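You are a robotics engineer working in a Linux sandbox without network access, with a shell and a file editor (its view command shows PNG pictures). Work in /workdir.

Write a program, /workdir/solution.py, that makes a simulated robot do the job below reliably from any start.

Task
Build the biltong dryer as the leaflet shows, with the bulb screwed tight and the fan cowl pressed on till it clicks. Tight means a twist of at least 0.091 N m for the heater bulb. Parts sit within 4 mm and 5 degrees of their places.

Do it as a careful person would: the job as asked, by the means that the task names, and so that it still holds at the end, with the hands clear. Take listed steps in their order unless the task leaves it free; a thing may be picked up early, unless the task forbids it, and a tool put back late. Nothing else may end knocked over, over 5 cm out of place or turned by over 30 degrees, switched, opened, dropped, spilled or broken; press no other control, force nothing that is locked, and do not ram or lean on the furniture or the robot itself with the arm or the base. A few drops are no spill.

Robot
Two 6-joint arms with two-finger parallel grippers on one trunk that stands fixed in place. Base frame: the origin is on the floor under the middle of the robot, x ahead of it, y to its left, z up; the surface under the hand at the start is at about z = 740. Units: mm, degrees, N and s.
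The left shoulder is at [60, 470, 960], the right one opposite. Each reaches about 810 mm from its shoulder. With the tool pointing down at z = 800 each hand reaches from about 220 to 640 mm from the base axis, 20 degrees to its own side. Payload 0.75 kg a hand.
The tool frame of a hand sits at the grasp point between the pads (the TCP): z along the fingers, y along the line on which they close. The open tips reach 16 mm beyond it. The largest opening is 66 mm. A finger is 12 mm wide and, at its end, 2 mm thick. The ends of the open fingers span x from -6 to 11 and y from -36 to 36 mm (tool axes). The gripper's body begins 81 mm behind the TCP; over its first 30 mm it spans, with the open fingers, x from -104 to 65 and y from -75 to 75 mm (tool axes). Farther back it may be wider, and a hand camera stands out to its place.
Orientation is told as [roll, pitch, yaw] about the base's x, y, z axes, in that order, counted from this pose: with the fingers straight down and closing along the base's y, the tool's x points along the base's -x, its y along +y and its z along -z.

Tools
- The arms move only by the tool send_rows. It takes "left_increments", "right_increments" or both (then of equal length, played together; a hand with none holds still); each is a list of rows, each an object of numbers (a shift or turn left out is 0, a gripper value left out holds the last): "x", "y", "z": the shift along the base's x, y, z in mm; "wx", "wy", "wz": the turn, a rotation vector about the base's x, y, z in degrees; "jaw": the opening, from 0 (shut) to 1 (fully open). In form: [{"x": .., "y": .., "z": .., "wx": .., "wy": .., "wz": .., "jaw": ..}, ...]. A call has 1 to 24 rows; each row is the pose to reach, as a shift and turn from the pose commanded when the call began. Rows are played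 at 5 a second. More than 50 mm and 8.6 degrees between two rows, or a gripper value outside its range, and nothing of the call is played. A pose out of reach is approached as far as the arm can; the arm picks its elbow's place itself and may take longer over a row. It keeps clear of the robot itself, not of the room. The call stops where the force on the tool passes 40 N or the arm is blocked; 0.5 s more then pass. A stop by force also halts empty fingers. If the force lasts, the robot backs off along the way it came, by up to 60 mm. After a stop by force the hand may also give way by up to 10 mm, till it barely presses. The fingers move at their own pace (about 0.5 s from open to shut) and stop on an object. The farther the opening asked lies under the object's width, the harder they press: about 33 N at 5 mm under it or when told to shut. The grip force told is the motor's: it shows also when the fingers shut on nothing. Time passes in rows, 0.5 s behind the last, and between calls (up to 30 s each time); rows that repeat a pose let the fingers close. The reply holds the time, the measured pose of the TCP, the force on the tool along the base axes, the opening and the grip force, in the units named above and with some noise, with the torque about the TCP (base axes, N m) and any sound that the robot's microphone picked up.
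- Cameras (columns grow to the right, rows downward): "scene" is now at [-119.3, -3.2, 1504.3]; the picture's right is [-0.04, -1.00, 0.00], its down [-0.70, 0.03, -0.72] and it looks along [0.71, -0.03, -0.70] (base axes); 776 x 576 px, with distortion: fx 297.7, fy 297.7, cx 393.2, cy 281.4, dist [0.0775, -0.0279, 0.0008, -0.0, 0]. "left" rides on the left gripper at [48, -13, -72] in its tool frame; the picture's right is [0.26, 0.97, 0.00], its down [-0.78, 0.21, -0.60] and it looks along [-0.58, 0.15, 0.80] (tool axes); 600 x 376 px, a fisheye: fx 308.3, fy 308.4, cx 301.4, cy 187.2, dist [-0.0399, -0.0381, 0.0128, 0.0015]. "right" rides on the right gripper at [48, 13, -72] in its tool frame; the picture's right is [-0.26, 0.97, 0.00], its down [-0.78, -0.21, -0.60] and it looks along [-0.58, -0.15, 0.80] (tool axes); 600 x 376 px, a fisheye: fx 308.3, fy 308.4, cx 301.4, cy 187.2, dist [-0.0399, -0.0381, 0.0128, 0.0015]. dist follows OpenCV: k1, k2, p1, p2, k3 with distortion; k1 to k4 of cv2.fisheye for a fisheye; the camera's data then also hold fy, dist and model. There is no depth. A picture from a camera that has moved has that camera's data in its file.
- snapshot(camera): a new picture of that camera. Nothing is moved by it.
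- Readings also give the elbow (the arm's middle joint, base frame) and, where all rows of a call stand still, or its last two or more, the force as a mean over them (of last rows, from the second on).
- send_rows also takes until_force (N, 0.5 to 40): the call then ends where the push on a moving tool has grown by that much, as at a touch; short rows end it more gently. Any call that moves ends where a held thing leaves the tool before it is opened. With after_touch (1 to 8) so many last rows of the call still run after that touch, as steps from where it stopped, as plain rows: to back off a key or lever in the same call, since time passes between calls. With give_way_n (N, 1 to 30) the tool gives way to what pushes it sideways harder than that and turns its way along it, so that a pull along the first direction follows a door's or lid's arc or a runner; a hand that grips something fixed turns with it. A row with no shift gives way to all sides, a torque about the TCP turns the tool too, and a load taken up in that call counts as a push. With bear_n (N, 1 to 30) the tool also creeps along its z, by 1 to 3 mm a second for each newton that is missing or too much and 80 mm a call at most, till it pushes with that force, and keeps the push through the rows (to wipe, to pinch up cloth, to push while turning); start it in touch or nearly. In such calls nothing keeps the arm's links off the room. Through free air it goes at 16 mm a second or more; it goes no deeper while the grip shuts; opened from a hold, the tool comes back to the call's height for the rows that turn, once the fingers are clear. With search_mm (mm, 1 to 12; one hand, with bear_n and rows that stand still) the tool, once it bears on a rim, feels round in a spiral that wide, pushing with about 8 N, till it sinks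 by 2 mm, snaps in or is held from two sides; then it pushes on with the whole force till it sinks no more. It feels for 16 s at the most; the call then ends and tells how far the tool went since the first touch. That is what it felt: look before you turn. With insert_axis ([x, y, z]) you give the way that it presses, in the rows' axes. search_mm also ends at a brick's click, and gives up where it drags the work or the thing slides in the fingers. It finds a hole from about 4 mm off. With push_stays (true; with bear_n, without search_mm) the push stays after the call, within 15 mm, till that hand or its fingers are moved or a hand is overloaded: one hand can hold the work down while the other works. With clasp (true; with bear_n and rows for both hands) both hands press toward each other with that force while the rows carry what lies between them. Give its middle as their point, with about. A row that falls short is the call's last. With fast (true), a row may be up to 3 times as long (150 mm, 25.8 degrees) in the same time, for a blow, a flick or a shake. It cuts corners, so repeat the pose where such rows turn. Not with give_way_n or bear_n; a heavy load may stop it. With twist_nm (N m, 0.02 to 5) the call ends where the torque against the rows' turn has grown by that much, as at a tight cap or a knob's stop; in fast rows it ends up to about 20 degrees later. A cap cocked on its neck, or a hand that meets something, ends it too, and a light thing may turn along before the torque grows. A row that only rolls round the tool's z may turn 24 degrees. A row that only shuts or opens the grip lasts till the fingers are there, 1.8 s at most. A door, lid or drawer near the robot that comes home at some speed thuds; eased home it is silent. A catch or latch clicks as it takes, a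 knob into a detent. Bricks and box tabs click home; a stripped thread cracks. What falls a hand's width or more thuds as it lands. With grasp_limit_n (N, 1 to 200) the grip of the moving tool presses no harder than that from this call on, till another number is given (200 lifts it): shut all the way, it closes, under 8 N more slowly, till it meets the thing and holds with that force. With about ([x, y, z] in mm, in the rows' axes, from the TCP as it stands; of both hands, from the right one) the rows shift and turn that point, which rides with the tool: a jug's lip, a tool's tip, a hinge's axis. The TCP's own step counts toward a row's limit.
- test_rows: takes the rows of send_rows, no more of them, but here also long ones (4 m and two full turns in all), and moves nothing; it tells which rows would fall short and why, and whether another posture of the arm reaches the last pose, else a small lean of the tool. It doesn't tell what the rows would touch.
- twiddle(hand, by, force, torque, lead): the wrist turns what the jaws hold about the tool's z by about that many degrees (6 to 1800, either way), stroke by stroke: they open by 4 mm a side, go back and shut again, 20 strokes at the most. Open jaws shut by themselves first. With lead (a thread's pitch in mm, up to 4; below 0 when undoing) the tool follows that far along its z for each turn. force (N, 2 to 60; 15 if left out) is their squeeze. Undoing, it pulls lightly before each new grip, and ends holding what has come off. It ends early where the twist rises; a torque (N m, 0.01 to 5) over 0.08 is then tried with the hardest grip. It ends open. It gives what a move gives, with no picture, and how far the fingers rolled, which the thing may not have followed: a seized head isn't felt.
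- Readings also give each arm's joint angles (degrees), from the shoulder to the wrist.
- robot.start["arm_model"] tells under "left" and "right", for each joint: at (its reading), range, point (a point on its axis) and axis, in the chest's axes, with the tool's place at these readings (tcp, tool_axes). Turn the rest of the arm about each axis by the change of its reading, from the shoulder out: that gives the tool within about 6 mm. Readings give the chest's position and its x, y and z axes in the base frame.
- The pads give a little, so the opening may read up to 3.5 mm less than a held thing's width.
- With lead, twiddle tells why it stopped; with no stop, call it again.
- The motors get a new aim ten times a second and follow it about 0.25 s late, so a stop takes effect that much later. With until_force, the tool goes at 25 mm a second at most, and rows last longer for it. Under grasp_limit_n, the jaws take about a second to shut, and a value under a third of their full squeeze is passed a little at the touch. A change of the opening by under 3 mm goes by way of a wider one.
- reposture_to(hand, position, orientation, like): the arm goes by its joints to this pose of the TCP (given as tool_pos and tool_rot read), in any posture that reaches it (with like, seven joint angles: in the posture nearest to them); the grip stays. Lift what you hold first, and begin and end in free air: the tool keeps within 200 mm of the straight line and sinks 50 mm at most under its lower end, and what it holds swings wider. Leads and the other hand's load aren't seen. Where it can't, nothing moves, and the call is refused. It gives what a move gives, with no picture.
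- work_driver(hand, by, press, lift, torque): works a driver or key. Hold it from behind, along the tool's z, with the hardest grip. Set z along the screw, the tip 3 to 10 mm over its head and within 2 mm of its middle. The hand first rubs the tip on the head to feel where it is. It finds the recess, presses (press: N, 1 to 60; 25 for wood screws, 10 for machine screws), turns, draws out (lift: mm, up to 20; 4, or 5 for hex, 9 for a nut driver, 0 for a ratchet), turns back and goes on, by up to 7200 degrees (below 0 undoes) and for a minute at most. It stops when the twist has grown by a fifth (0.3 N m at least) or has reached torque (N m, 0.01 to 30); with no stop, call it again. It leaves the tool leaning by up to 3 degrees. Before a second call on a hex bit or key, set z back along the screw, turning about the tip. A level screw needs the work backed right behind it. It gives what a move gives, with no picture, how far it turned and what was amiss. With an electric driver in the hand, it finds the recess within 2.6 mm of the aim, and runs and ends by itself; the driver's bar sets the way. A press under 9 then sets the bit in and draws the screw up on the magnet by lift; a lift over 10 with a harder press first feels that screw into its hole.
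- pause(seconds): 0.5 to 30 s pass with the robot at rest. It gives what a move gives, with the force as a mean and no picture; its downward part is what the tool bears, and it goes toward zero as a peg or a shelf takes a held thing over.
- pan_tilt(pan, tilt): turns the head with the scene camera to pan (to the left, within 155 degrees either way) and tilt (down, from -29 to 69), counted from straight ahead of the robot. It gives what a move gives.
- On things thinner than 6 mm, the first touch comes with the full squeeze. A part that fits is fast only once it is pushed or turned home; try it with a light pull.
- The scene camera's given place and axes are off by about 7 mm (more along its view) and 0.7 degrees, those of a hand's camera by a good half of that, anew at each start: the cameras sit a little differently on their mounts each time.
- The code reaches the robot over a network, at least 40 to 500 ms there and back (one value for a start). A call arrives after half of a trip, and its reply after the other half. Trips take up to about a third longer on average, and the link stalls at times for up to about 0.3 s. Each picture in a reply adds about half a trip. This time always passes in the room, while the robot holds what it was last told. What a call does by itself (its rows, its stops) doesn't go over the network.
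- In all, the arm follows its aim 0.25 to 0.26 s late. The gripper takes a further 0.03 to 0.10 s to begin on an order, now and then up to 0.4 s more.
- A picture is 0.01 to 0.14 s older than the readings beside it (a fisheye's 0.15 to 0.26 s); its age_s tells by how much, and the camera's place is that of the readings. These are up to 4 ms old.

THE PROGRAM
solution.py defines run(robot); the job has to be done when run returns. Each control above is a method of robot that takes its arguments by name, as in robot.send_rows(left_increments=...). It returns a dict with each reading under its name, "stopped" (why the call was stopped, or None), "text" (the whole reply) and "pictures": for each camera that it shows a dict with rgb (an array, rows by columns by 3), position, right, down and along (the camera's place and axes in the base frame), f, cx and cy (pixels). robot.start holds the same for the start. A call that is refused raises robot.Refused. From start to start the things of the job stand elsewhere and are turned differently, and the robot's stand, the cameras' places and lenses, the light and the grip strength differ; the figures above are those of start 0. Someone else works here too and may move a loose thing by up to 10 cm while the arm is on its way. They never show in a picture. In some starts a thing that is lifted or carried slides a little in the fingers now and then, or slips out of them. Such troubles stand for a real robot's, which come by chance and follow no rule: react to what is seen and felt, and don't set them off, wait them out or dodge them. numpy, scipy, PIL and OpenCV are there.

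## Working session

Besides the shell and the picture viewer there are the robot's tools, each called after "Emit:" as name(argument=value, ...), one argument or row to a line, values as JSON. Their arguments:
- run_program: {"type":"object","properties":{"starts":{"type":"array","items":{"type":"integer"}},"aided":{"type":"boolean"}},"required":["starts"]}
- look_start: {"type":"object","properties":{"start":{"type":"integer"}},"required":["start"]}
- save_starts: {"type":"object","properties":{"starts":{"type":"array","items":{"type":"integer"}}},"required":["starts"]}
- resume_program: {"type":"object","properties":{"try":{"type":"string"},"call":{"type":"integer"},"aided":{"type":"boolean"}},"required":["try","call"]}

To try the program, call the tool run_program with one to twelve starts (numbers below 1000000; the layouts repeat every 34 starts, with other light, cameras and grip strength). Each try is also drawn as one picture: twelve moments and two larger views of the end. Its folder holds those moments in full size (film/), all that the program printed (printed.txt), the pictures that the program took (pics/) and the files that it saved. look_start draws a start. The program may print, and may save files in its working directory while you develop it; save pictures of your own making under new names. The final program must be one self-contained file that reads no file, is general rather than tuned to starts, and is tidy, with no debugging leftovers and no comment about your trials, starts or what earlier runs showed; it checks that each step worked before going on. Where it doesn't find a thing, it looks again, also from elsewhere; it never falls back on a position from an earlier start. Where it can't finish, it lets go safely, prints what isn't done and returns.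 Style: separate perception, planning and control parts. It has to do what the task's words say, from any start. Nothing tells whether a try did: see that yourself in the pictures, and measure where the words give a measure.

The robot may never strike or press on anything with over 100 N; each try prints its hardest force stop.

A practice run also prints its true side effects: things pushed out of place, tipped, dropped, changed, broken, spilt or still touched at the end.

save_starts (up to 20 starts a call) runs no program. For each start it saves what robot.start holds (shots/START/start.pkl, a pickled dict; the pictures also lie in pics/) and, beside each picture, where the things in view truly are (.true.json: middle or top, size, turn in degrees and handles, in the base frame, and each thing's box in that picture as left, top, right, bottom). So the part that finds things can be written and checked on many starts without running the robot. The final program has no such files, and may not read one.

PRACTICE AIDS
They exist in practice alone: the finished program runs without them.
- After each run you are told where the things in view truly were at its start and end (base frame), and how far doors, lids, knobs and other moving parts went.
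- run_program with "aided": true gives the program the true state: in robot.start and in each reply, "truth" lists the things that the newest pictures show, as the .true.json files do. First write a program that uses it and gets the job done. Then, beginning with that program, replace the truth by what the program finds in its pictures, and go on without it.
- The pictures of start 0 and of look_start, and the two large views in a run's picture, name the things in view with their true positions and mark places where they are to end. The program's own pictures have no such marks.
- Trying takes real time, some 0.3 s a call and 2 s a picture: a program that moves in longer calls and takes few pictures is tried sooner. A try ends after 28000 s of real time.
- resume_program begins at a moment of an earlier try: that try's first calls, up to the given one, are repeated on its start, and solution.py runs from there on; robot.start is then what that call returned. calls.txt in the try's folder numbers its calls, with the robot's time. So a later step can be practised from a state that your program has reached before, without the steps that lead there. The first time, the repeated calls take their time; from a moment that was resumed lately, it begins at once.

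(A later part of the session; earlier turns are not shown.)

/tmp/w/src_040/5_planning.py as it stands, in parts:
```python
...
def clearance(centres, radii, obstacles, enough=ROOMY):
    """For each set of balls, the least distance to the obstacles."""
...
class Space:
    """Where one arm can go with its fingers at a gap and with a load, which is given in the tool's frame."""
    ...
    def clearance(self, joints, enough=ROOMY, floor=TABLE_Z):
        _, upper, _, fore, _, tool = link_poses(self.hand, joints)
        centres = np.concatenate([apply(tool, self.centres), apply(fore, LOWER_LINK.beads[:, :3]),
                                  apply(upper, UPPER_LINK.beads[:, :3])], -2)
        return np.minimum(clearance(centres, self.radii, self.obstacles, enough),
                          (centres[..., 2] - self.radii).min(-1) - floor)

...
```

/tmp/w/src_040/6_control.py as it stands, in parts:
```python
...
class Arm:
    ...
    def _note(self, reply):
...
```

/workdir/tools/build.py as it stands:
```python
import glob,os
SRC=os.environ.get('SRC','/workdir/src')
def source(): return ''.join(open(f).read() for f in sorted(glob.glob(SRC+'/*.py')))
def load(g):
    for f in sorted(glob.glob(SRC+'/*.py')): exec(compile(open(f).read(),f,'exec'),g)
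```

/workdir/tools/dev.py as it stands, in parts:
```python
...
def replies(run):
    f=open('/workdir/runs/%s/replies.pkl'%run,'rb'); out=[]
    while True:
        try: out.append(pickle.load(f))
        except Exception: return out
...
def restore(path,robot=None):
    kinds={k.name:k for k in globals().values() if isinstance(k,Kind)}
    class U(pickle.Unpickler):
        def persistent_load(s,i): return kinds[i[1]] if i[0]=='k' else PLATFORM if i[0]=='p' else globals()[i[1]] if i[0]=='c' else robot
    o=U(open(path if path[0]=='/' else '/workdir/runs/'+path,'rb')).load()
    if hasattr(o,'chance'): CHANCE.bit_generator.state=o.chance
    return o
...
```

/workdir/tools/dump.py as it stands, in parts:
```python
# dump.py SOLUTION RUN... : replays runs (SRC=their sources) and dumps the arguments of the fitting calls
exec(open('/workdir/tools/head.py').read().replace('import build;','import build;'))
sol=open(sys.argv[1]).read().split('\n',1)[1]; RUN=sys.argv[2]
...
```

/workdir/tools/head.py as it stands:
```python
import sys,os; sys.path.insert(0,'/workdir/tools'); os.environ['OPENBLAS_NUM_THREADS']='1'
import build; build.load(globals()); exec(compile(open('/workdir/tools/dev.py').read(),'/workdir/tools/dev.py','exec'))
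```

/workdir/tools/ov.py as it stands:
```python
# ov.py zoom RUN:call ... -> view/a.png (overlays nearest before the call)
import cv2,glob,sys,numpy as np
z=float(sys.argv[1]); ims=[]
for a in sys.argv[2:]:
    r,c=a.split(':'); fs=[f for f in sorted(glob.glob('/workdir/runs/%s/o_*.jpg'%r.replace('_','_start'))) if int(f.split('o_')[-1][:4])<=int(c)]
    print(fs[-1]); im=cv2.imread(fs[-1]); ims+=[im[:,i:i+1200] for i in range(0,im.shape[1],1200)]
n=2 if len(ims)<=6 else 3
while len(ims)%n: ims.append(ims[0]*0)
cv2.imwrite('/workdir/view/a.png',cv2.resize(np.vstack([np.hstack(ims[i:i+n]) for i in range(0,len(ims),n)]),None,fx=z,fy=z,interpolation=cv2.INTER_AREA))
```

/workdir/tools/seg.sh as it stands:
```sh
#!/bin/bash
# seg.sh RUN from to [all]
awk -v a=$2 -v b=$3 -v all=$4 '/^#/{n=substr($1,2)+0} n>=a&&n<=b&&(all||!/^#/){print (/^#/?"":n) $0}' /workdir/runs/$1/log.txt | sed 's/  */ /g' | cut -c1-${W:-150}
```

```bash
cd /workdir; W=120 tools/seg.sh 040_start73 420 428 1 | grep -v relate; python tools/ov.py .6 040_73:379 040_73:426; cat > /tmp/w/c.py <<'E'
import os; os.environ['STDOUT']='1'
exec(open('/workdir/tools/head.py').read())
import glob
R=replies('040_start73'); f=sorted(glob.glob('/workdir/runs/040_start73/ck4*.pkl'))[0]; b=restore(f); a=b.shop.arms['left']; a.twin=None
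for n in list(range(374,380))+list(range(419,429)):
    if 'left_tool_pos' in R[n][2]:
        a._note(R[n][2]); print(n,[(t.kind.name[:4],round(float(c))) for t in b.shop.things if (c:=Space('left',[t],a.gap).clearance(a.joints))<25],end=' ')
E
python /tmp/w/c.py
```

```text
#420 snapshot cpu0.0 {'camera': 'left'}
420 SIGHT [ 1.4 1.2 23.4 13.3 12.9 -0.1]
#421 send l 14 cpu0.2 t864.2 [474.1, 95.8, 923.0] F [15.2, -6.3, -7.7] gap 18.9 
#422 send l 13 cpu0.0 t867.4 [459.9, 114.4, 907.5] F [0.7, -0.7, -3.0] gap 18.9 
422 CARRIED [ 0.7 -1.3 0.4 -0.5 -0.4 0.2] dq [-0. 0.1 0.3 0.6 0.3 -0.8]
422INSERTED [-0.4 -1.9 0.6 -0.6 -0.4 0.2]
#423 send l 2 cpu0.0 t868.4 [459.9, 114.4, 907.6] F [2.3, -1.2, -3.1] gap 18.9 
#424 send l 2 cpu0.0 t869.7 [459.9, 114.4, 909.0] F [0.8, -1.0, 0.2] gap 27.5 
#425 send l 11 cpu0.0 t872.5 [459.6, 146.2, 922.9] F [-12.0, -2.9, 6.7] gap 27.5 ['the left forearm leant on something, 
#426 snapshot cpu0.0 {'camera': 'left'}
#427 snapshot cpu0.0 {'camera': 'right'}
427CHECK post [ 1.7 1.8 -0.1 0.1 -0.4 -1.2]
427CHECKPOINT 427 post
427TAKE post [ 560.9 -138.9 844.9] yaw -77.5 lean 0.1 [] right tilt 37 roll 0
#428 send l 14 cpu1.1 t877.4 [353.3, 303.2, 1020.6] F [12.5, -2.6, 1.6] gap 27.5 ['the left forearm leant on something, 
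/workdir/runs/040_start73/o_0378_relate.jpg
/workdir/runs/040_start73/o_0426_relate.jpgTraceback (most recent call last):
  File "/tmp/w/c.py", line 4, in <module>
    R=replies('040_start73'); f=sorted(glob.glob('/workdir/runs/040_start73/ck4*.pkl'))[0]; b=restore(f); a=b.shop.arms['left']; a.twin=None
                                                                                                            ^^^^^^
AttributeError: 'Workshop' object has no attribute 'shop'
```

View /workdir/view/a.png

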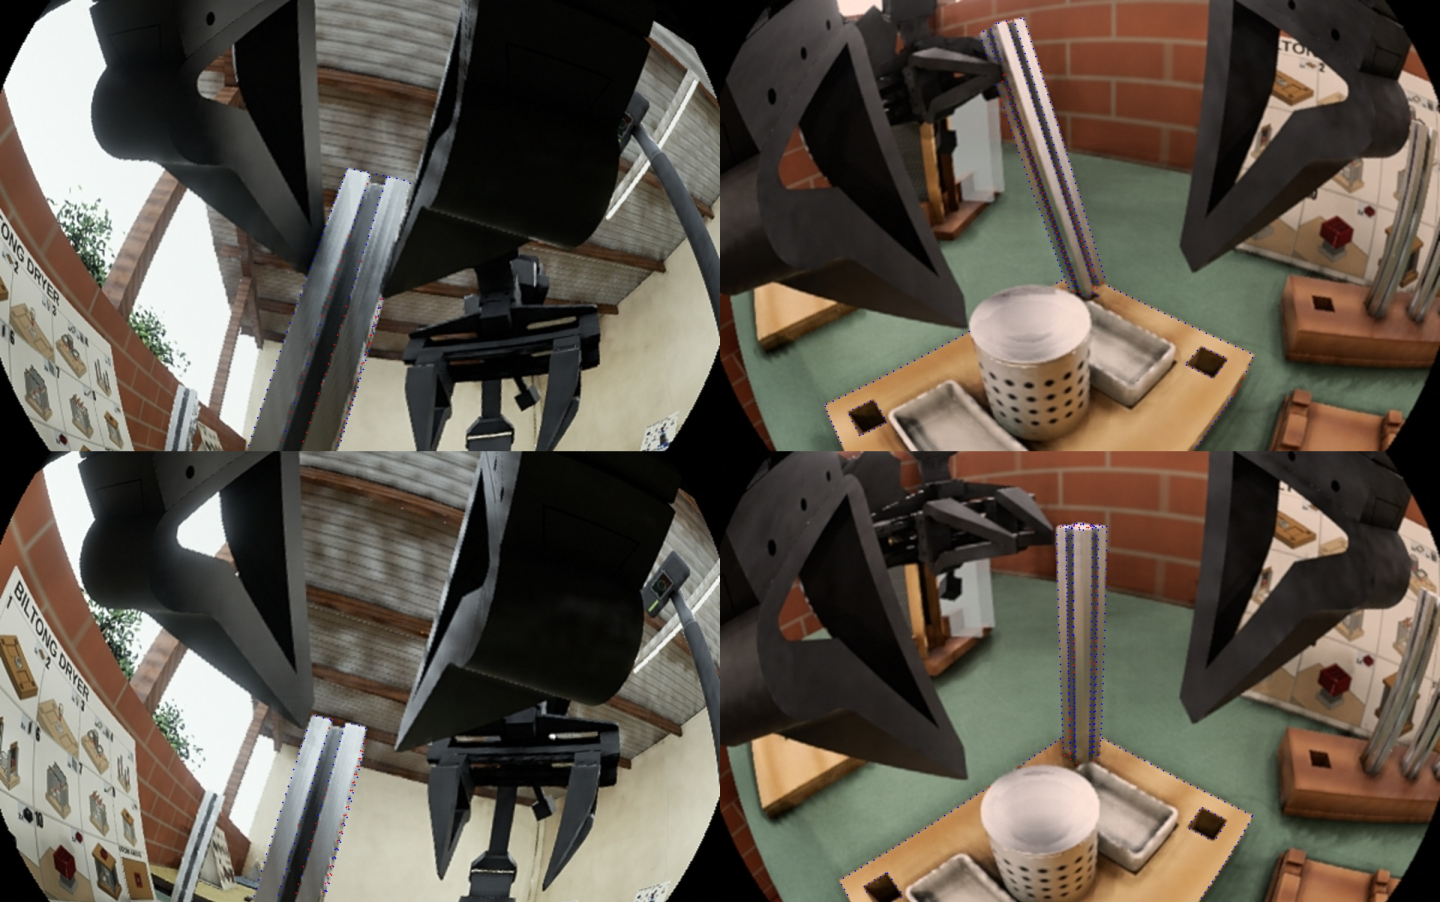

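```bash
cd /workdir; wc src/*; cat src/7_job*
```

```text
   217   1208   9267 src/1_geometry.py
   182   1447  10618 src/2_kit.py
   317   1852  16029 src/3_vision.py
   276   1820  14289 src/4_finding.py
   671   4822  38212 src/5_planning.py
   180   1000   9162 src/6_control.py
   553   2738  27074 src/7_job.py
  2396  14887 124651 total


# ======================================================================================
# The job
# ======================================================================================

LARGE_KINDS = (BASE, LID, STAND, LEAFLET, RACK, TRAY)
SMALL_KINDS = (COWL, DISH, DISH, SHIELD, FAN, BULB, ROD, ROD, ROD)
TIGHT, BULB_HOME = 0.14, 31.3


class Workshop:
    """The robot and what it knows of the table."""

    def __init__(self, robot):
        self.robot = robot
        self.arms = {hand: Arm(robot, hand) for hand in HANDS}
        for arm, twin in itertools.permutations(self.arms.values()):
            arm.twin = twin
        self.eyes = Eyes(robot, self.arms)
        self.things, self.table = [PLATFORM], None

    def all(self, *kinds):
        return [thing for thing in self.things if thing.kind in kinds]

    def all_but(self, *things):
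        return [thing for thing in self.things if thing not in things]

    def lacks(self, kind):
        return len(self.all(kind)) < (LARGE_KINDS + SMALL_KINDS).count(kind)

    def space(self, arm, gap=None, more=()):
        load = arm.load and Thing(arm.load.kind, arm.hold)
        return Space(arm.hand, self.all_but(arm.load) + arm.twin.pieces() + list(more), gap or arm.gap, load)

    def travel(self, arm, joints):
        arm.follow(self.space(arm).path(arm.joints, joints))

    def park(self, arm):
        posture = parking_posture(arm.hand)
        if way_length(arm.joints, posture) > 40:
            self.travel(arm, posture)

    def wake(self):
        for hand, arm in self.arms.items():
            find_mount(arm.calibration, self.eyes.develop(hand, self.robot.start["pictures"][hand]), WIDEST_GAP)
            arm.lose_command()
        for arm in sorted(self.arms.values(), key=lambda arm: -abs(arm.tool[1, 3])):
            if arm.tool[2, 3] < 1030:
                arm.follow([arm.joints, arm.joints - [0, (1040 - arm.tool[2, 3]) / 6, 0, 0, 0, 0]])
            self.park(arm)
        self.robot.pan_tilt(pan=0, tilt=50)

    def discover(self, kinds, pictures):
        """Enters those of the lacking things that the pictures show. Returns them in groups that move as one."""
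        groups = []
        for kind in filter(self.lacks, kinds):
            group = new_group(kind)
            spread = ON_ANYTHING if kind in SMALL_KINDS else ROUGHLY if kind is LEAFLET else ON_TABLE
            if spot(group, pictures, self.things, WORK_AREA, spread, (0, 14) if kind in SMALL_KINDS else (0,)):
                self.things += group
                groups.append(group)
        return groups

    def survey(self):
        """Finds everything on the table, and with it the errors of the arms and cameras."""
        overview = self.eyes.take("scene")
        given, self.table = overview.pose, find_table(overview)
        pictures, slack, landmarks = [overview], [Freedom([overview], overview.pose, (5, 5, 9, 0.5, 0.5, 0.5))], []

        def add_landmarks():
            landmarks.extend(Freedom(group, group[0].pose, ON_TABLE)
                             for group in self.discover(LARGE_KINDS, pictures) if group[0].kind is not LEAFLET)

        add_landmarks()
        adjust(pictures, [], landmarks, slack, (3, 2))
        tour = Tour(self.table, WORK_AREA)
        for hand, arm in self.arms.items():
            for lowest, margin in ((1040, 75), (1020, 70), (980, 60), (900, 50), (880, 45), (880, 45)):
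                if self.go_to_view(arm, tour, self.all(BASE, LID, TRAY, STAND), lowest, margin):
                    picture = self.eyes.take(hand)
                    pictures.append(picture)
                    register(picture, arm.calibration, [thing for group in landmarks for thing in group.members])
                    slack.append(Freedom([picture], picture.pose, UNSTEADY))
            self.park(arm)
            add_landmarks()
        adjust(pictures, [arm.calibration for arm in self.arms.values()], landmarks, slack, (12, 8, 5, 3, 2))
        self.eyes.head_error = inv(given) @ overview.pose
        self.discover(SMALL_KINDS * 2, pictures)
        self.look_for(*LARGE_KINDS, *SMALL_KINDS)

    def go_to_view(self, arm, tour, landmarks=(), lowest=880, margin=45):
        """Takes a hand to its next view, high up while a tall thing is yet to be found. Returns whether it got there."""
        if any(map(self.lacks, (STAND, RACK, LEAFLET))):
            lowest = 1040
        for _ in range(3):
            with contextlib.suppress(Trouble):
                self.travel(arm, tour.next_view(self.space(arm), arm.calibration.mount, landmarks, lowest, margin))
                return True
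        return False

    def views(self, area, height, rounds):
        """Yields more and more pictures of an area, from the head and from the hands that are free."""
        tour = Tour(self.table, area, height)
        free = sorted((arm for arm in self.arms.values() if not arm.load),
                      key=lambda arm: norm(area.mean(0) - SHOULDER[arm.hand][:2]))
        for arm in free:
            self.park(arm)
        pictures = [self.eyes.take("scene")]
        for arm in itertools.islice(itertools.cycle(free), rounds):
            pictures += [self.eyes.take(arm.hand) for _ in range(2) if self.go_to_view(arm, tour)]
            self.park(arm)
            yield pictures

    def look_for(self, *kinds):
        """Looks the table over again if a thing of these kinds is lacking."""
        if any(map(self.lacks, kinds)):
            for pictures in self.views(WORK_AREA, TABLE_Z + 20, 4):
                self.discover(kinds, pictures)
                if not any(map(self.lacks, kinds)):
                    break

    def find_again(self, group, places=()):
        """Looks for things that move as one: near their last known pose, near their places, then all over the table."""
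        thing, scene = group[0], self.all_but(*group)
        spread, floors = (ON_ANYTHING, (0, 14, 31)) if thing.kind in PLACES else (ON_TABLE, (0,))
        searches = [(around(thing.middle, 130), thing.middle[2], 2)]
        for place in places[:1]:
            floors += (place[2, 3] - TABLE_Z + 6,)
            searches.append((around(place[:3, 3], 160), place[2, 3] + thing.kind.height, 2))
        for area, height, rounds in searches + [(WORK_AREA, TABLE_Z + 20, 4)]:
            for pictures in self.views(area, height, rounds):
                if spot(group, pictures, scene, area, spread, floors, [thing.pose, *places]):
                    return
        raise Trouble(f"the {thing.kind.name} is nowhere to be seen", thing)

    def open_wide(self, arm):
        if self.space(arm, WIDEST_GAP).clearance(arm.joints) > 4:
            arm.set_gap(WIDEST_GAP)

    def take(self, thing, grip):
        """Looks at a thing from close by and grips it. Returns the arm."""
        arm, gap = self.arms[grip.hand], min(grip.width + OPEN_TO_TAKE, WIDEST_GAP)
        self.park(arm.twin)
        above = joints_for(arm.hand, thing.pose @ grip.pose @ move(z=-grip.back_off))
        if self.space(arm).clearance(above) < 8:
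            arm.set_gap(gap)
        self.travel(arm, above)
        if not refine([thing], [self.eyes.take(arm.hand)], self.things, NUDGED):
            raise Trouble(f"the {thing.kind.name} isn't where it was", thing)
        planned = thing.pose
        arm.set_gap(gap)
        arm.glide(planned @ grip.pose)
        arm.settle(planned @ grip.pose, tolerance=COARSE)
        arm.grip(thing, grip.width)
        slide = difference(arm.hold @ grip.pose @ PINCH, PINCH) * [1, 0, 1, 0, 1, 0]
        arm.hold = displaced(PINCH, slide) @ inv(grip.held @ PINCH)
        thing.pose = arm.tool @ arm.hold
        return arm

    def fetch(self, thing, grip):
        """Takes a thing and lifts it. Returns the arm."""
        arm = self.take(thing, grip)
        arm.glide(move(z=GRIPS[thing.kind].lift) @ arm.tool, 50)
        return arm

    def bring(self, arm, pose):
        self.travel(arm, joints_for(arm.hand, pose @ inv(arm.hold)))

    def leave(self, arm, back_off):
        arm.release()
        for way in (arm.tool @ move(z=-back_off), move(z=back_off) @ arm.tool):
            with contextlib.suppress(Trouble):
                arm.glide(way)
                break
        self.open_wide(arm)

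    def put_down(self, arm, goal, back_off):
        thing = arm.load
        self.bring(arm, move(z=GRIPS[thing.kind].lift) @ goal)
        fit([self.eyes.take(arm.hand)], [thing], [Freedom([thing], arm.tool @ PINCH, IN_HAND)], self.things, (14, 8, 5, 3, 2))
        arm.hold = inv(arm.tool) @ thing.pose
        arm.carry(move(z=[6]) @ goal, 80)
        arm.carry(move(z=[-3]) @ goal, 25)
        thing.pose = goal
        self.leave(arm, back_off)
        if not refine([thing], [self.eyes.take(arm.hand)], self.things, NUDGED):
            raise Trouble(f"the {thing.kind.name} didn't stay where it was put", thing)

    def clear_hands(self):
        """Puts back what is held, and takes both hands out of the work."""
        for arm in sorted(self.arms.values(), key=lambda arm: (bool(arm.load), -arm.tool[2, 3])):
            for _ in range(3):
                with contextlib.suppress(Trouble):
                    if arm.load and arm.load.pose[2, 3] > arm.origin[2, 3] + 10:
                        self.put_down(arm, arm.origin, 50)
                    elif self.space(arm).clearance(arm.joints) < 20:
                        self.leave(arm, 30)
                    self.park(arm)
                    self.open_wide(arm)
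                    break


class Builder:
    """Goes through the leaflet's steps."""

    def __init__(self, shop):
        if shop.lacks(BASE):
            raise Trouble("the base is nowhere to be seen")
        self.shop, self.dryer = shop, shop.all(BASE)
        self.base, = self.dryer
        self.base_is_set = self.bulb_is_tight = False

    @property
    def cowl_has_clicked(self):
        return any(arm.heard_click for arm in self.shop.arms.values())

    def loose(self, *kinds):
        return [thing for thing in self.shop.all(*kinds) if thing not in self.dryer]

    def set_aside(self, part, base, place=None, keep_out=()):
        """Puts a part down on a free spot of the table, from where it can get on to its place."""
        shop, others = self.shop, self.shop.all_but(part)
        goal = base @ (PLACES[part.kind][len(PLACES[part.kind]) // 2] if place is None else place)
        for look in part.kind.looks[:2]:
            transfer = resting_place(part, goal, shop.table, others, scene_before(part.kind, others, base), list(keep_out), look.attitude)
            if transfer:
                shop.put_down(shop.fetch(part, transfer.grip), transfer.goal, transfer.grip.back_off)
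                return
        raise Trouble(f"the {part.kind.name} can't be taken anywhere")

    def uncover(self, part, base, keep_out=()):
        """Sets aside what lies on a part or keeps the hands from it."""
        for other in self.loose(*STEADY):
            if other is not part and lies_on(other, part):
                self.set_aside(other, base, keep_out=keep_out)
        near = sorted((other for other in self.loose(POST, *STEADY) if other is not part),
                      key=lambda other: norm((other.middle - part.middle)[:2]))[:5]
        for count in range(3):
            cost, blockers = min(((taking_cost(part, self.shop.all_but(part, *some)), some)
                                  for some in itertools.combinations(near, count)), key=lambda pair: pair[0], default=(0, ()))
            if cost < 25:
                for other in blockers:
                    self.set_aside(other, base, keep_out=[*keep_out, Thing(ELBOW_ROOM, move(*part.middle))])
                return

    def slide_base(self, route):
        """Slides the base along a route as far as one grip holds. It is too heavy to lift, so the hand only eases it."""
        shop, base = self.shop, self.base
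        grip, count = sliding_grip(route, shop.all_but(base))
        arm = shop.take(base, grip)
        for leg in legs_of(route[:count]):
            arm.carry(leg, 80)
            arm.origin = base.pose
            if not refine([base], [shop.eyes.take(arm.hand)], shop.things, NUDGED):
                raise Trouble("the base doesn't follow the hand", base)
            if np.any(np.abs(difference(base.pose, arm.origin)) > (3, 3, 2.5, 5, 5, 5)):
                break
        base.pose = flat_on_table(base.pose)
        shop.leave(arm, grip.back_off)
        if not refine([base], [shop.eyes.take(arm.hand)], shop.things, ON_TABLE):
            raise Trouble("the base isn't where it was left", base)

    def set_base(self):
        """Clears a way, and slides the base to where both hands can work on it."""
        shop, base = self.shop, self.base
        route, in_way = base_route(base, shop.things, shop.table)
        keep_out = [Thing(BASE, pose) for pose in route[::-2]]
        for thing in in_way:
            if floor_gaps(BASE, route, [thing]).min() < 10:
                self.uncover(thing, route[-1], keep_out)
                self.set_aside(thing, route[-1], keep_out=keep_out)
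        for _ in range(12):
            if len(route) > 1:
                self.slide_base(route)
                route = rest_of_route(route, base.pose)
        if len(route) > 1:
            raise Trouble("the base doesn't get to where it is slid", base)
        self.base_is_set = True

    def watch(self, arm, poses):
        """Brings the other hand's camera to where it sees the load, clear of where that is to go."""
        shop, watcher = self.shop, arm.twin
        swept = [piece for joints in joints_for(arm.hand, poses @ inv(arm.hold)) for piece in arm_pieces(arm.hand, joints, arm.gap)]
        shop.open_wide(watcher)
        shop.travel(watcher, watching_posture(shop.space(watcher, more=swept), watcher.calibration.mount, arm.load,
                                              landmarks_for(arm.load.kind, self.dryer), arm.tool[:3, 1]))

    def sight(self, arm, place):
        """Measures how the load lies in the hand. Returns its place as this arm has to aim for it, and the pictures."""
        shop, part = self.shop, arm.load
        pictures = [shop.eyes.take(hand) for hand in (arm.twin.hand, arm.hand)][::-1]
        part.pose, standing = arm.tool @ arm.hold, self.base.pose
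        correction, part_shown, dryer_shown = relate(part, arm.tool @ PINCH, IN_HAND, self.dryer, pictures, shop.things)
        if dryer_shown < 0.33:
            put_at(self.dryer, standing)
            raise Trouble("the dryer isn't where it was", self.base)
        if part_shown < 0.22:
            raise Trouble(f"the {part.kind.name} can't be made out in the hand")
        arm.hold = inv(correction @ arm.tool) @ part.pose
        part.pose = arm.tool @ arm.hold
        return inv(correction) @ self.base.pose @ place, pictures

    def span(self, place, pictures):
        """From the top of one post at a panel's place to that of the other."""
        goal = self.base.pose @ place
        posts = [post for post in self.dryer if post.kind is POST and abs((inv(goal) @ post.pose)[1, 3]) < 20]
        qualities, tops = zip(*[post_top(post, pictures, self.shop.things) for post in posts])
        if min(qualities) < 0.22:
            raise Trouble("a post isn't seen in its socket", posts[np.argmin(qualities)])
        return (tops[1] - tops[0]) @ goal[:3, :2]

    def sweep(self, arm, place, goal, sides, upright):
        """Sweeps the load's leading corner home. Returns the place as last seen, and whether the load is in."""
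        part, entry = arm.load, ENTRIES[arm.load.kind]
        poses = entry.poses(entry.sweep, sides)
        for _ in range(3):
            arm.carry(goal @ poses, 30, entry.push)
            if part.kind in PANELS:
                arm.settle(goal @ poses[-1], arm.hold, entry.tolerance)
            goal, pictures = self.sight(arm, place)
            caught = entry.caught(inv(goal) @ part.pose, sides)
            if part.kind in PANELS:
                caught &= np.all(np.abs(self.span(place, pictures) - upright) < (2, 5))
            if caught:
                break
            poses = PANEL_SHAKE if part.kind in PANELS else poses[-1:]
        return goal, caught

    def lower(self, arm, place, goal, sides):
        """Takes the load the rest of the way down, a panel only as far as the hand is clear. Returns whether it went."""
        part, entry, stop = arm.load, ENTRIES[arm.load.kind], 0.0
        if part.kind in PANELS:
            stop = lowest_release(Space(arm.hand, self.dryer, arm.gap + OPEN_TO_LEAVE), goal @ inv(arm.hold))
        arm.carry(goal @ move(z=stop) @ entry.poses(entry.finish, sides), 50, 1.5)
        if part.kind in (ROD, LID, COWL):
            goal, _ = self.sight(arm, place)
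        if entry.rise(inv(goal) @ part.pose) > stop + {COWL: 8, MESH: 9, PANE: 9, LID: 4.5, FAN: 5}.get(part.kind, 3):
            return False
        if part.kind in (ROD, LID, COWL):
            arm.push = 0.0
            arm.settle(goal, arm.hold, SIDEWAYS)
        return True

    def insert(self, arm, place):
        """Puts the load into its place, beginning anew from above wherever it doesn't go in."""
        part, entry, goal = arm.load, ENTRIES[arm.load.kind], self.base.pose @ place
        self.shop.bring(arm, goal @ move(z=entry.height))
        choices = entry.best_sides(self.shop.space(arm), goal, arm.hold)
        self.watch(arm, goal @ [np.eye(4), *(entry.poses(entry.stops, sides)[0] for sides in choices)])
        for sides in itertools.islice(itertools.cycle(choices), 3):
            goal, _ = self.sight(arm, place)
            for index, stop in enumerate(entry.poses(entry.stops, sides)):
                arm.carry([goal @ stop], 40 if index else 100)
                arm.settle(goal @ stop @ entry.lead(sides), arm.hold @ entry.lead(sides), entry.tolerance if index else COARSE)
                if not index:
                    goal, pictures = self.sight(arm, place)
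                    upright = self.span(place, pictures) if part.kind in PANELS else None
            caught = not entry.sweep
            try:
                if not caught:
                    goal, caught = self.sweep(arm, place, goal, sides, upright)
                if caught and self.lower(arm, place, goal, sides):
                    return
            except Trouble:
                if not arm.load:
                    raise
            arm.carry([move(z=entry.height - (inv(goal) @ part.pose)[2, 3]) @ part.pose], 60)
        raise Trouble(f"the {part.kind.name} doesn't go in")

    def deliver(self, arm, place):
        """Inserts the load. Where that fails with the load still in the hand, it is watched from elsewhere."""
        for tries_left in (2, 1, 0):
            try:
                self.insert(arm, place)
                return
            except Trouble as trouble:
                if not (arm.load and tries_left):
                    raise
                self.shop.park(arm.twin)
                if trouble.thing is self.base:
                    self.shop.find_again(self.dryer)

    def check(self, arm, part, place):
        """Looks whether a part that was let go sits in its place."""
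        shop = self.shop
        pictures = [shop.eyes.take(hand) for hand in (arm.hand, arm.twin.hand)]
        part.pose = self.base.pose @ place
        _, shown, _ = relate(part, part.pose @ move(*part.kind.bounds.middle), (2, 2, 2, 2, 2, 2), self.dryer, pictures, shop.things)
        if shown < 0.25 or not self.adopt(part):
            raise Trouble(f"the {part.kind.name} doesn't sit in its place", part)

    def adopt(self, part):
        """Counts a part to the dryer if it sits in one of its places."""
        for place in self.open_places(part.kind):
            if sits_at(part, self.base.pose @ place):
                part.pose = self.base.pose @ place
                self.dryer.append(part)
        return part in self.dryer

    def add(self, part, place):
        """Fetches a part, by way of the table if no one grip serves, and puts it in its place."""
        shop, base = self.shop, self.base
        self.uncover(part, base.pose)
        transfer = Transfer(part.kind, part.pose, base.pose @ place, shop.all_but(part))
        for most in (16 if part.kind in STEADY else 30, 40):
            if transfer.cost > most and part.kind not in PANELS:
                self.set_aside(part, base.pose, place)
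                transfer = Transfer(part.kind, part.pose, base.pose @ place, shop.all_but(part))
        if not transfer.grip:
            raise Trouble(f"no grip takes the {part.kind.name} to its place")
        arm = shop.fetch(part, transfer.grip)
        self.deliver(arm, place)
        shop.leave(arm, transfer.grip.back_off)
        self.check(arm, part, place)

    def bulb_height(self, arm, bulb):
        picture = self.shop.eyes.take(arm.hand)
        if not refine(self.dryer, [picture], self.shop.things, NUDGED):
            raise Trouble("the dryer isn't where it was", self.base)
        if not refine([bulb], [picture], self.shop.things, ALONG_AXIS):
            raise Trouble("the bulb isn't in its holder", bulb)
        return bulb.pose[2, 3] - self.base.pose[2, 3]

    def tighten(self, bulb):
        """Screws the bulb down stroke by stroke, while the other hand keeps the base from turning along."""
        shop, base = self.shop, self.base
        hand, start, hold = screwing_plan(base.pose, shop.all_but(base))
        arm = shop.arms[hand]
        holder, grip = arm.twin, inv(base.pose) @ tool_pose(hand, start)
        shop.park(holder)
        shop.travel(arm, joints_for(hand, move(z=45) @ base.pose @ grip))
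        holder.set_gap(2)
        shop.travel(holder, joints_for(holder.hand, move(z=25) @ tool_pose(holder.hand, hold)))
        self.bulb_height(arm, bulb)
        holder.follow([holder.joints, hold], 60)
        stops = 0
        for _ in range(16):
            if not holder.push:
                holder.follow([holder.joints, hold], push=10)
            arm.follow([arm.joints, joints_for(hand, base.pose @ grip)], 110, 40)
            arm.settle(base.pose @ grip, tolerance=COARSE)
            arm.grip(Thing(BULB, bulb.pose), 25.6)
            stops = stops + 1 if arm.screw(np.linspace(0, STROKE / 3 if stops else STROKE, 23), TIGHT) else 0
            arm.set_gap(40)
            self.bulb_is_tight = self.bulb_height(arm, bulb) < BULB_HOME + 2.5 and stops >= 2
            if self.bulb_is_tight:
                break
        for hand, rise in ((arm, 45), (holder, 25)):
            hand.glide(move(z=rise) @ hand.tool)
            shop.open_wide(hand)
        if not self.bulb_is_tight:
            raise Trouble("the bulb doesn't come tight")

    def snap_on(self, cowl):
        """Presses on two sides of the cowl's top till it clicks."""
        shop = self.shop
        hand, posture = pressing_plan(cowl.pose, shop.all_but(cowl))
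        arm, touch = shop.arms[hand], inv(cowl.pose) @ tool_pose(hand, posture)
        shop.park(arm.twin)
        shop.travel(arm, joints_for(hand, move(z=25) @ cowl.pose @ touch))
        if not refine([cowl], [shop.eyes.take(hand)], shop.things, NUDGED):
            raise Trouble("the cowl isn't on the collar", cowl)
        arm.glide(move(z=10) @ cowl.pose @ touch, gap=45)
        arm.settle(move(z=10) @ cowl.pose @ touch, tolerance=COARSE)
        arm.glide(cowl.pose @ touch, 30)
        arm.press(cowl.pose @ touch)
        arm.glide(move(z=35) @ arm.tool)
        if not self.cowl_has_clicked:
            raise Trouble("the cowl doesn't click", cowl)

    def bring_forward(self):
        """Moves the last parts away from where the dryer's walls would shut them off."""
        for part in self.loose(ROD, LID, FAN, COWL):
            others = self.shop.all_but(part)
            if taking_cost(part, scene_before(part.kind, others, self.base.pose)) > taking_cost(part, others) + 6:
                self.uncover(part, self.base.pose)
                self.set_aside(part, self.base.pose)

    def open_places(self, kind):
        filled = [part.middle for part in self.dryer if part.kind is kind]
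        return [place for place in PLACES[kind]
                if all(norm(Thing(kind, self.base.pose @ place).middle - middle) > 20 for middle in filled)]

    def add_all(self, kind):
        while places := self.open_places(kind):
            if kind in (POST, *PANELS):
                self.bring_forward()
            self.shop.look_for({POST: STAND, MESH: RACK, PANE: RACK}.get(kind, kind))
            parts = self.loose(kind)
            if not parts:
                raise Trouble(f"a {kind.name} is nowhere to be seen")
            i, j = next_transfer(parts, self.base.pose @ places, self.shop.things)
            self.add(parts[i], places[j])

    def go_on(self):
        """Does the steps that are left, in their order."""
        if not self.base_is_set:
            self.set_base()
        for kind in PLACES:
            self.add_all(kind)
            if kind is BULB and not self.bulb_is_tight:
                self.tighten(*self.shop.all(BULB))
        if not self.cowl_has_clicked:
            self.snap_on(*self.shop.all(COWL))

    def trace(self, thing):
        """Finds out where a thing is whose pose is in doubt."""
        shop = self.shop
        if thing is self.base:
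            shop.find_again(self.dryer)
        elif thing in shop.things:
            if thing in self.dryer:
                self.dryer.remove(thing)
            for bearer in shop.all(STAND, RACK):
                held = [part for part in self.loose(POST, *PANELS) if lies_on(part, bearer)]
                if thing in held:
                    shop.find_again([bearer, *held])
            shop.find_again([thing], self.base.pose @ self.open_places(thing.kind))
            self.adopt(thing)

    def build(self):
        """Builds the dryer. After a trouble it clears the hands, looks anew and goes on, till that is of no use."""
        troubles, doubt = collections.Counter(), None
        while True:
            try:
                self.trace(doubt)
                self.go_on()
                return
            except Trouble as trouble:
                print(f"Trouble: {trouble}")
                troubles[str(trouble), len(self.dryer)] += 1
                if max(troubles.values()) > 5 or troubles.total() > 40:
                    raise
                doubt = trouble.thing
                self.shop.clear_hands()

    def undone(self):
        missing = [f"{len(places)} x {kind.name}" for kind in PLACES if (places := self.open_places(kind))]
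        return missing + ["tightening the bulb"] * (not self.bulb_is_tight) + ["the cowl's click"] * (not self.cowl_has_clicked)


def run(robot):
    shop, builder = Workshop(robot), None
    try:
        shop.wake()
        shop.survey()
        builder = Builder(shop)
        builder.build()
        print("The dryer is built.")
    except (Trouble, robot.Refused) as trouble:
        print(f"Stopped, as {trouble}. Not done:", ", ".join(builder.undone()) if builder else "the whole build")
    shop.clear_hands()
```

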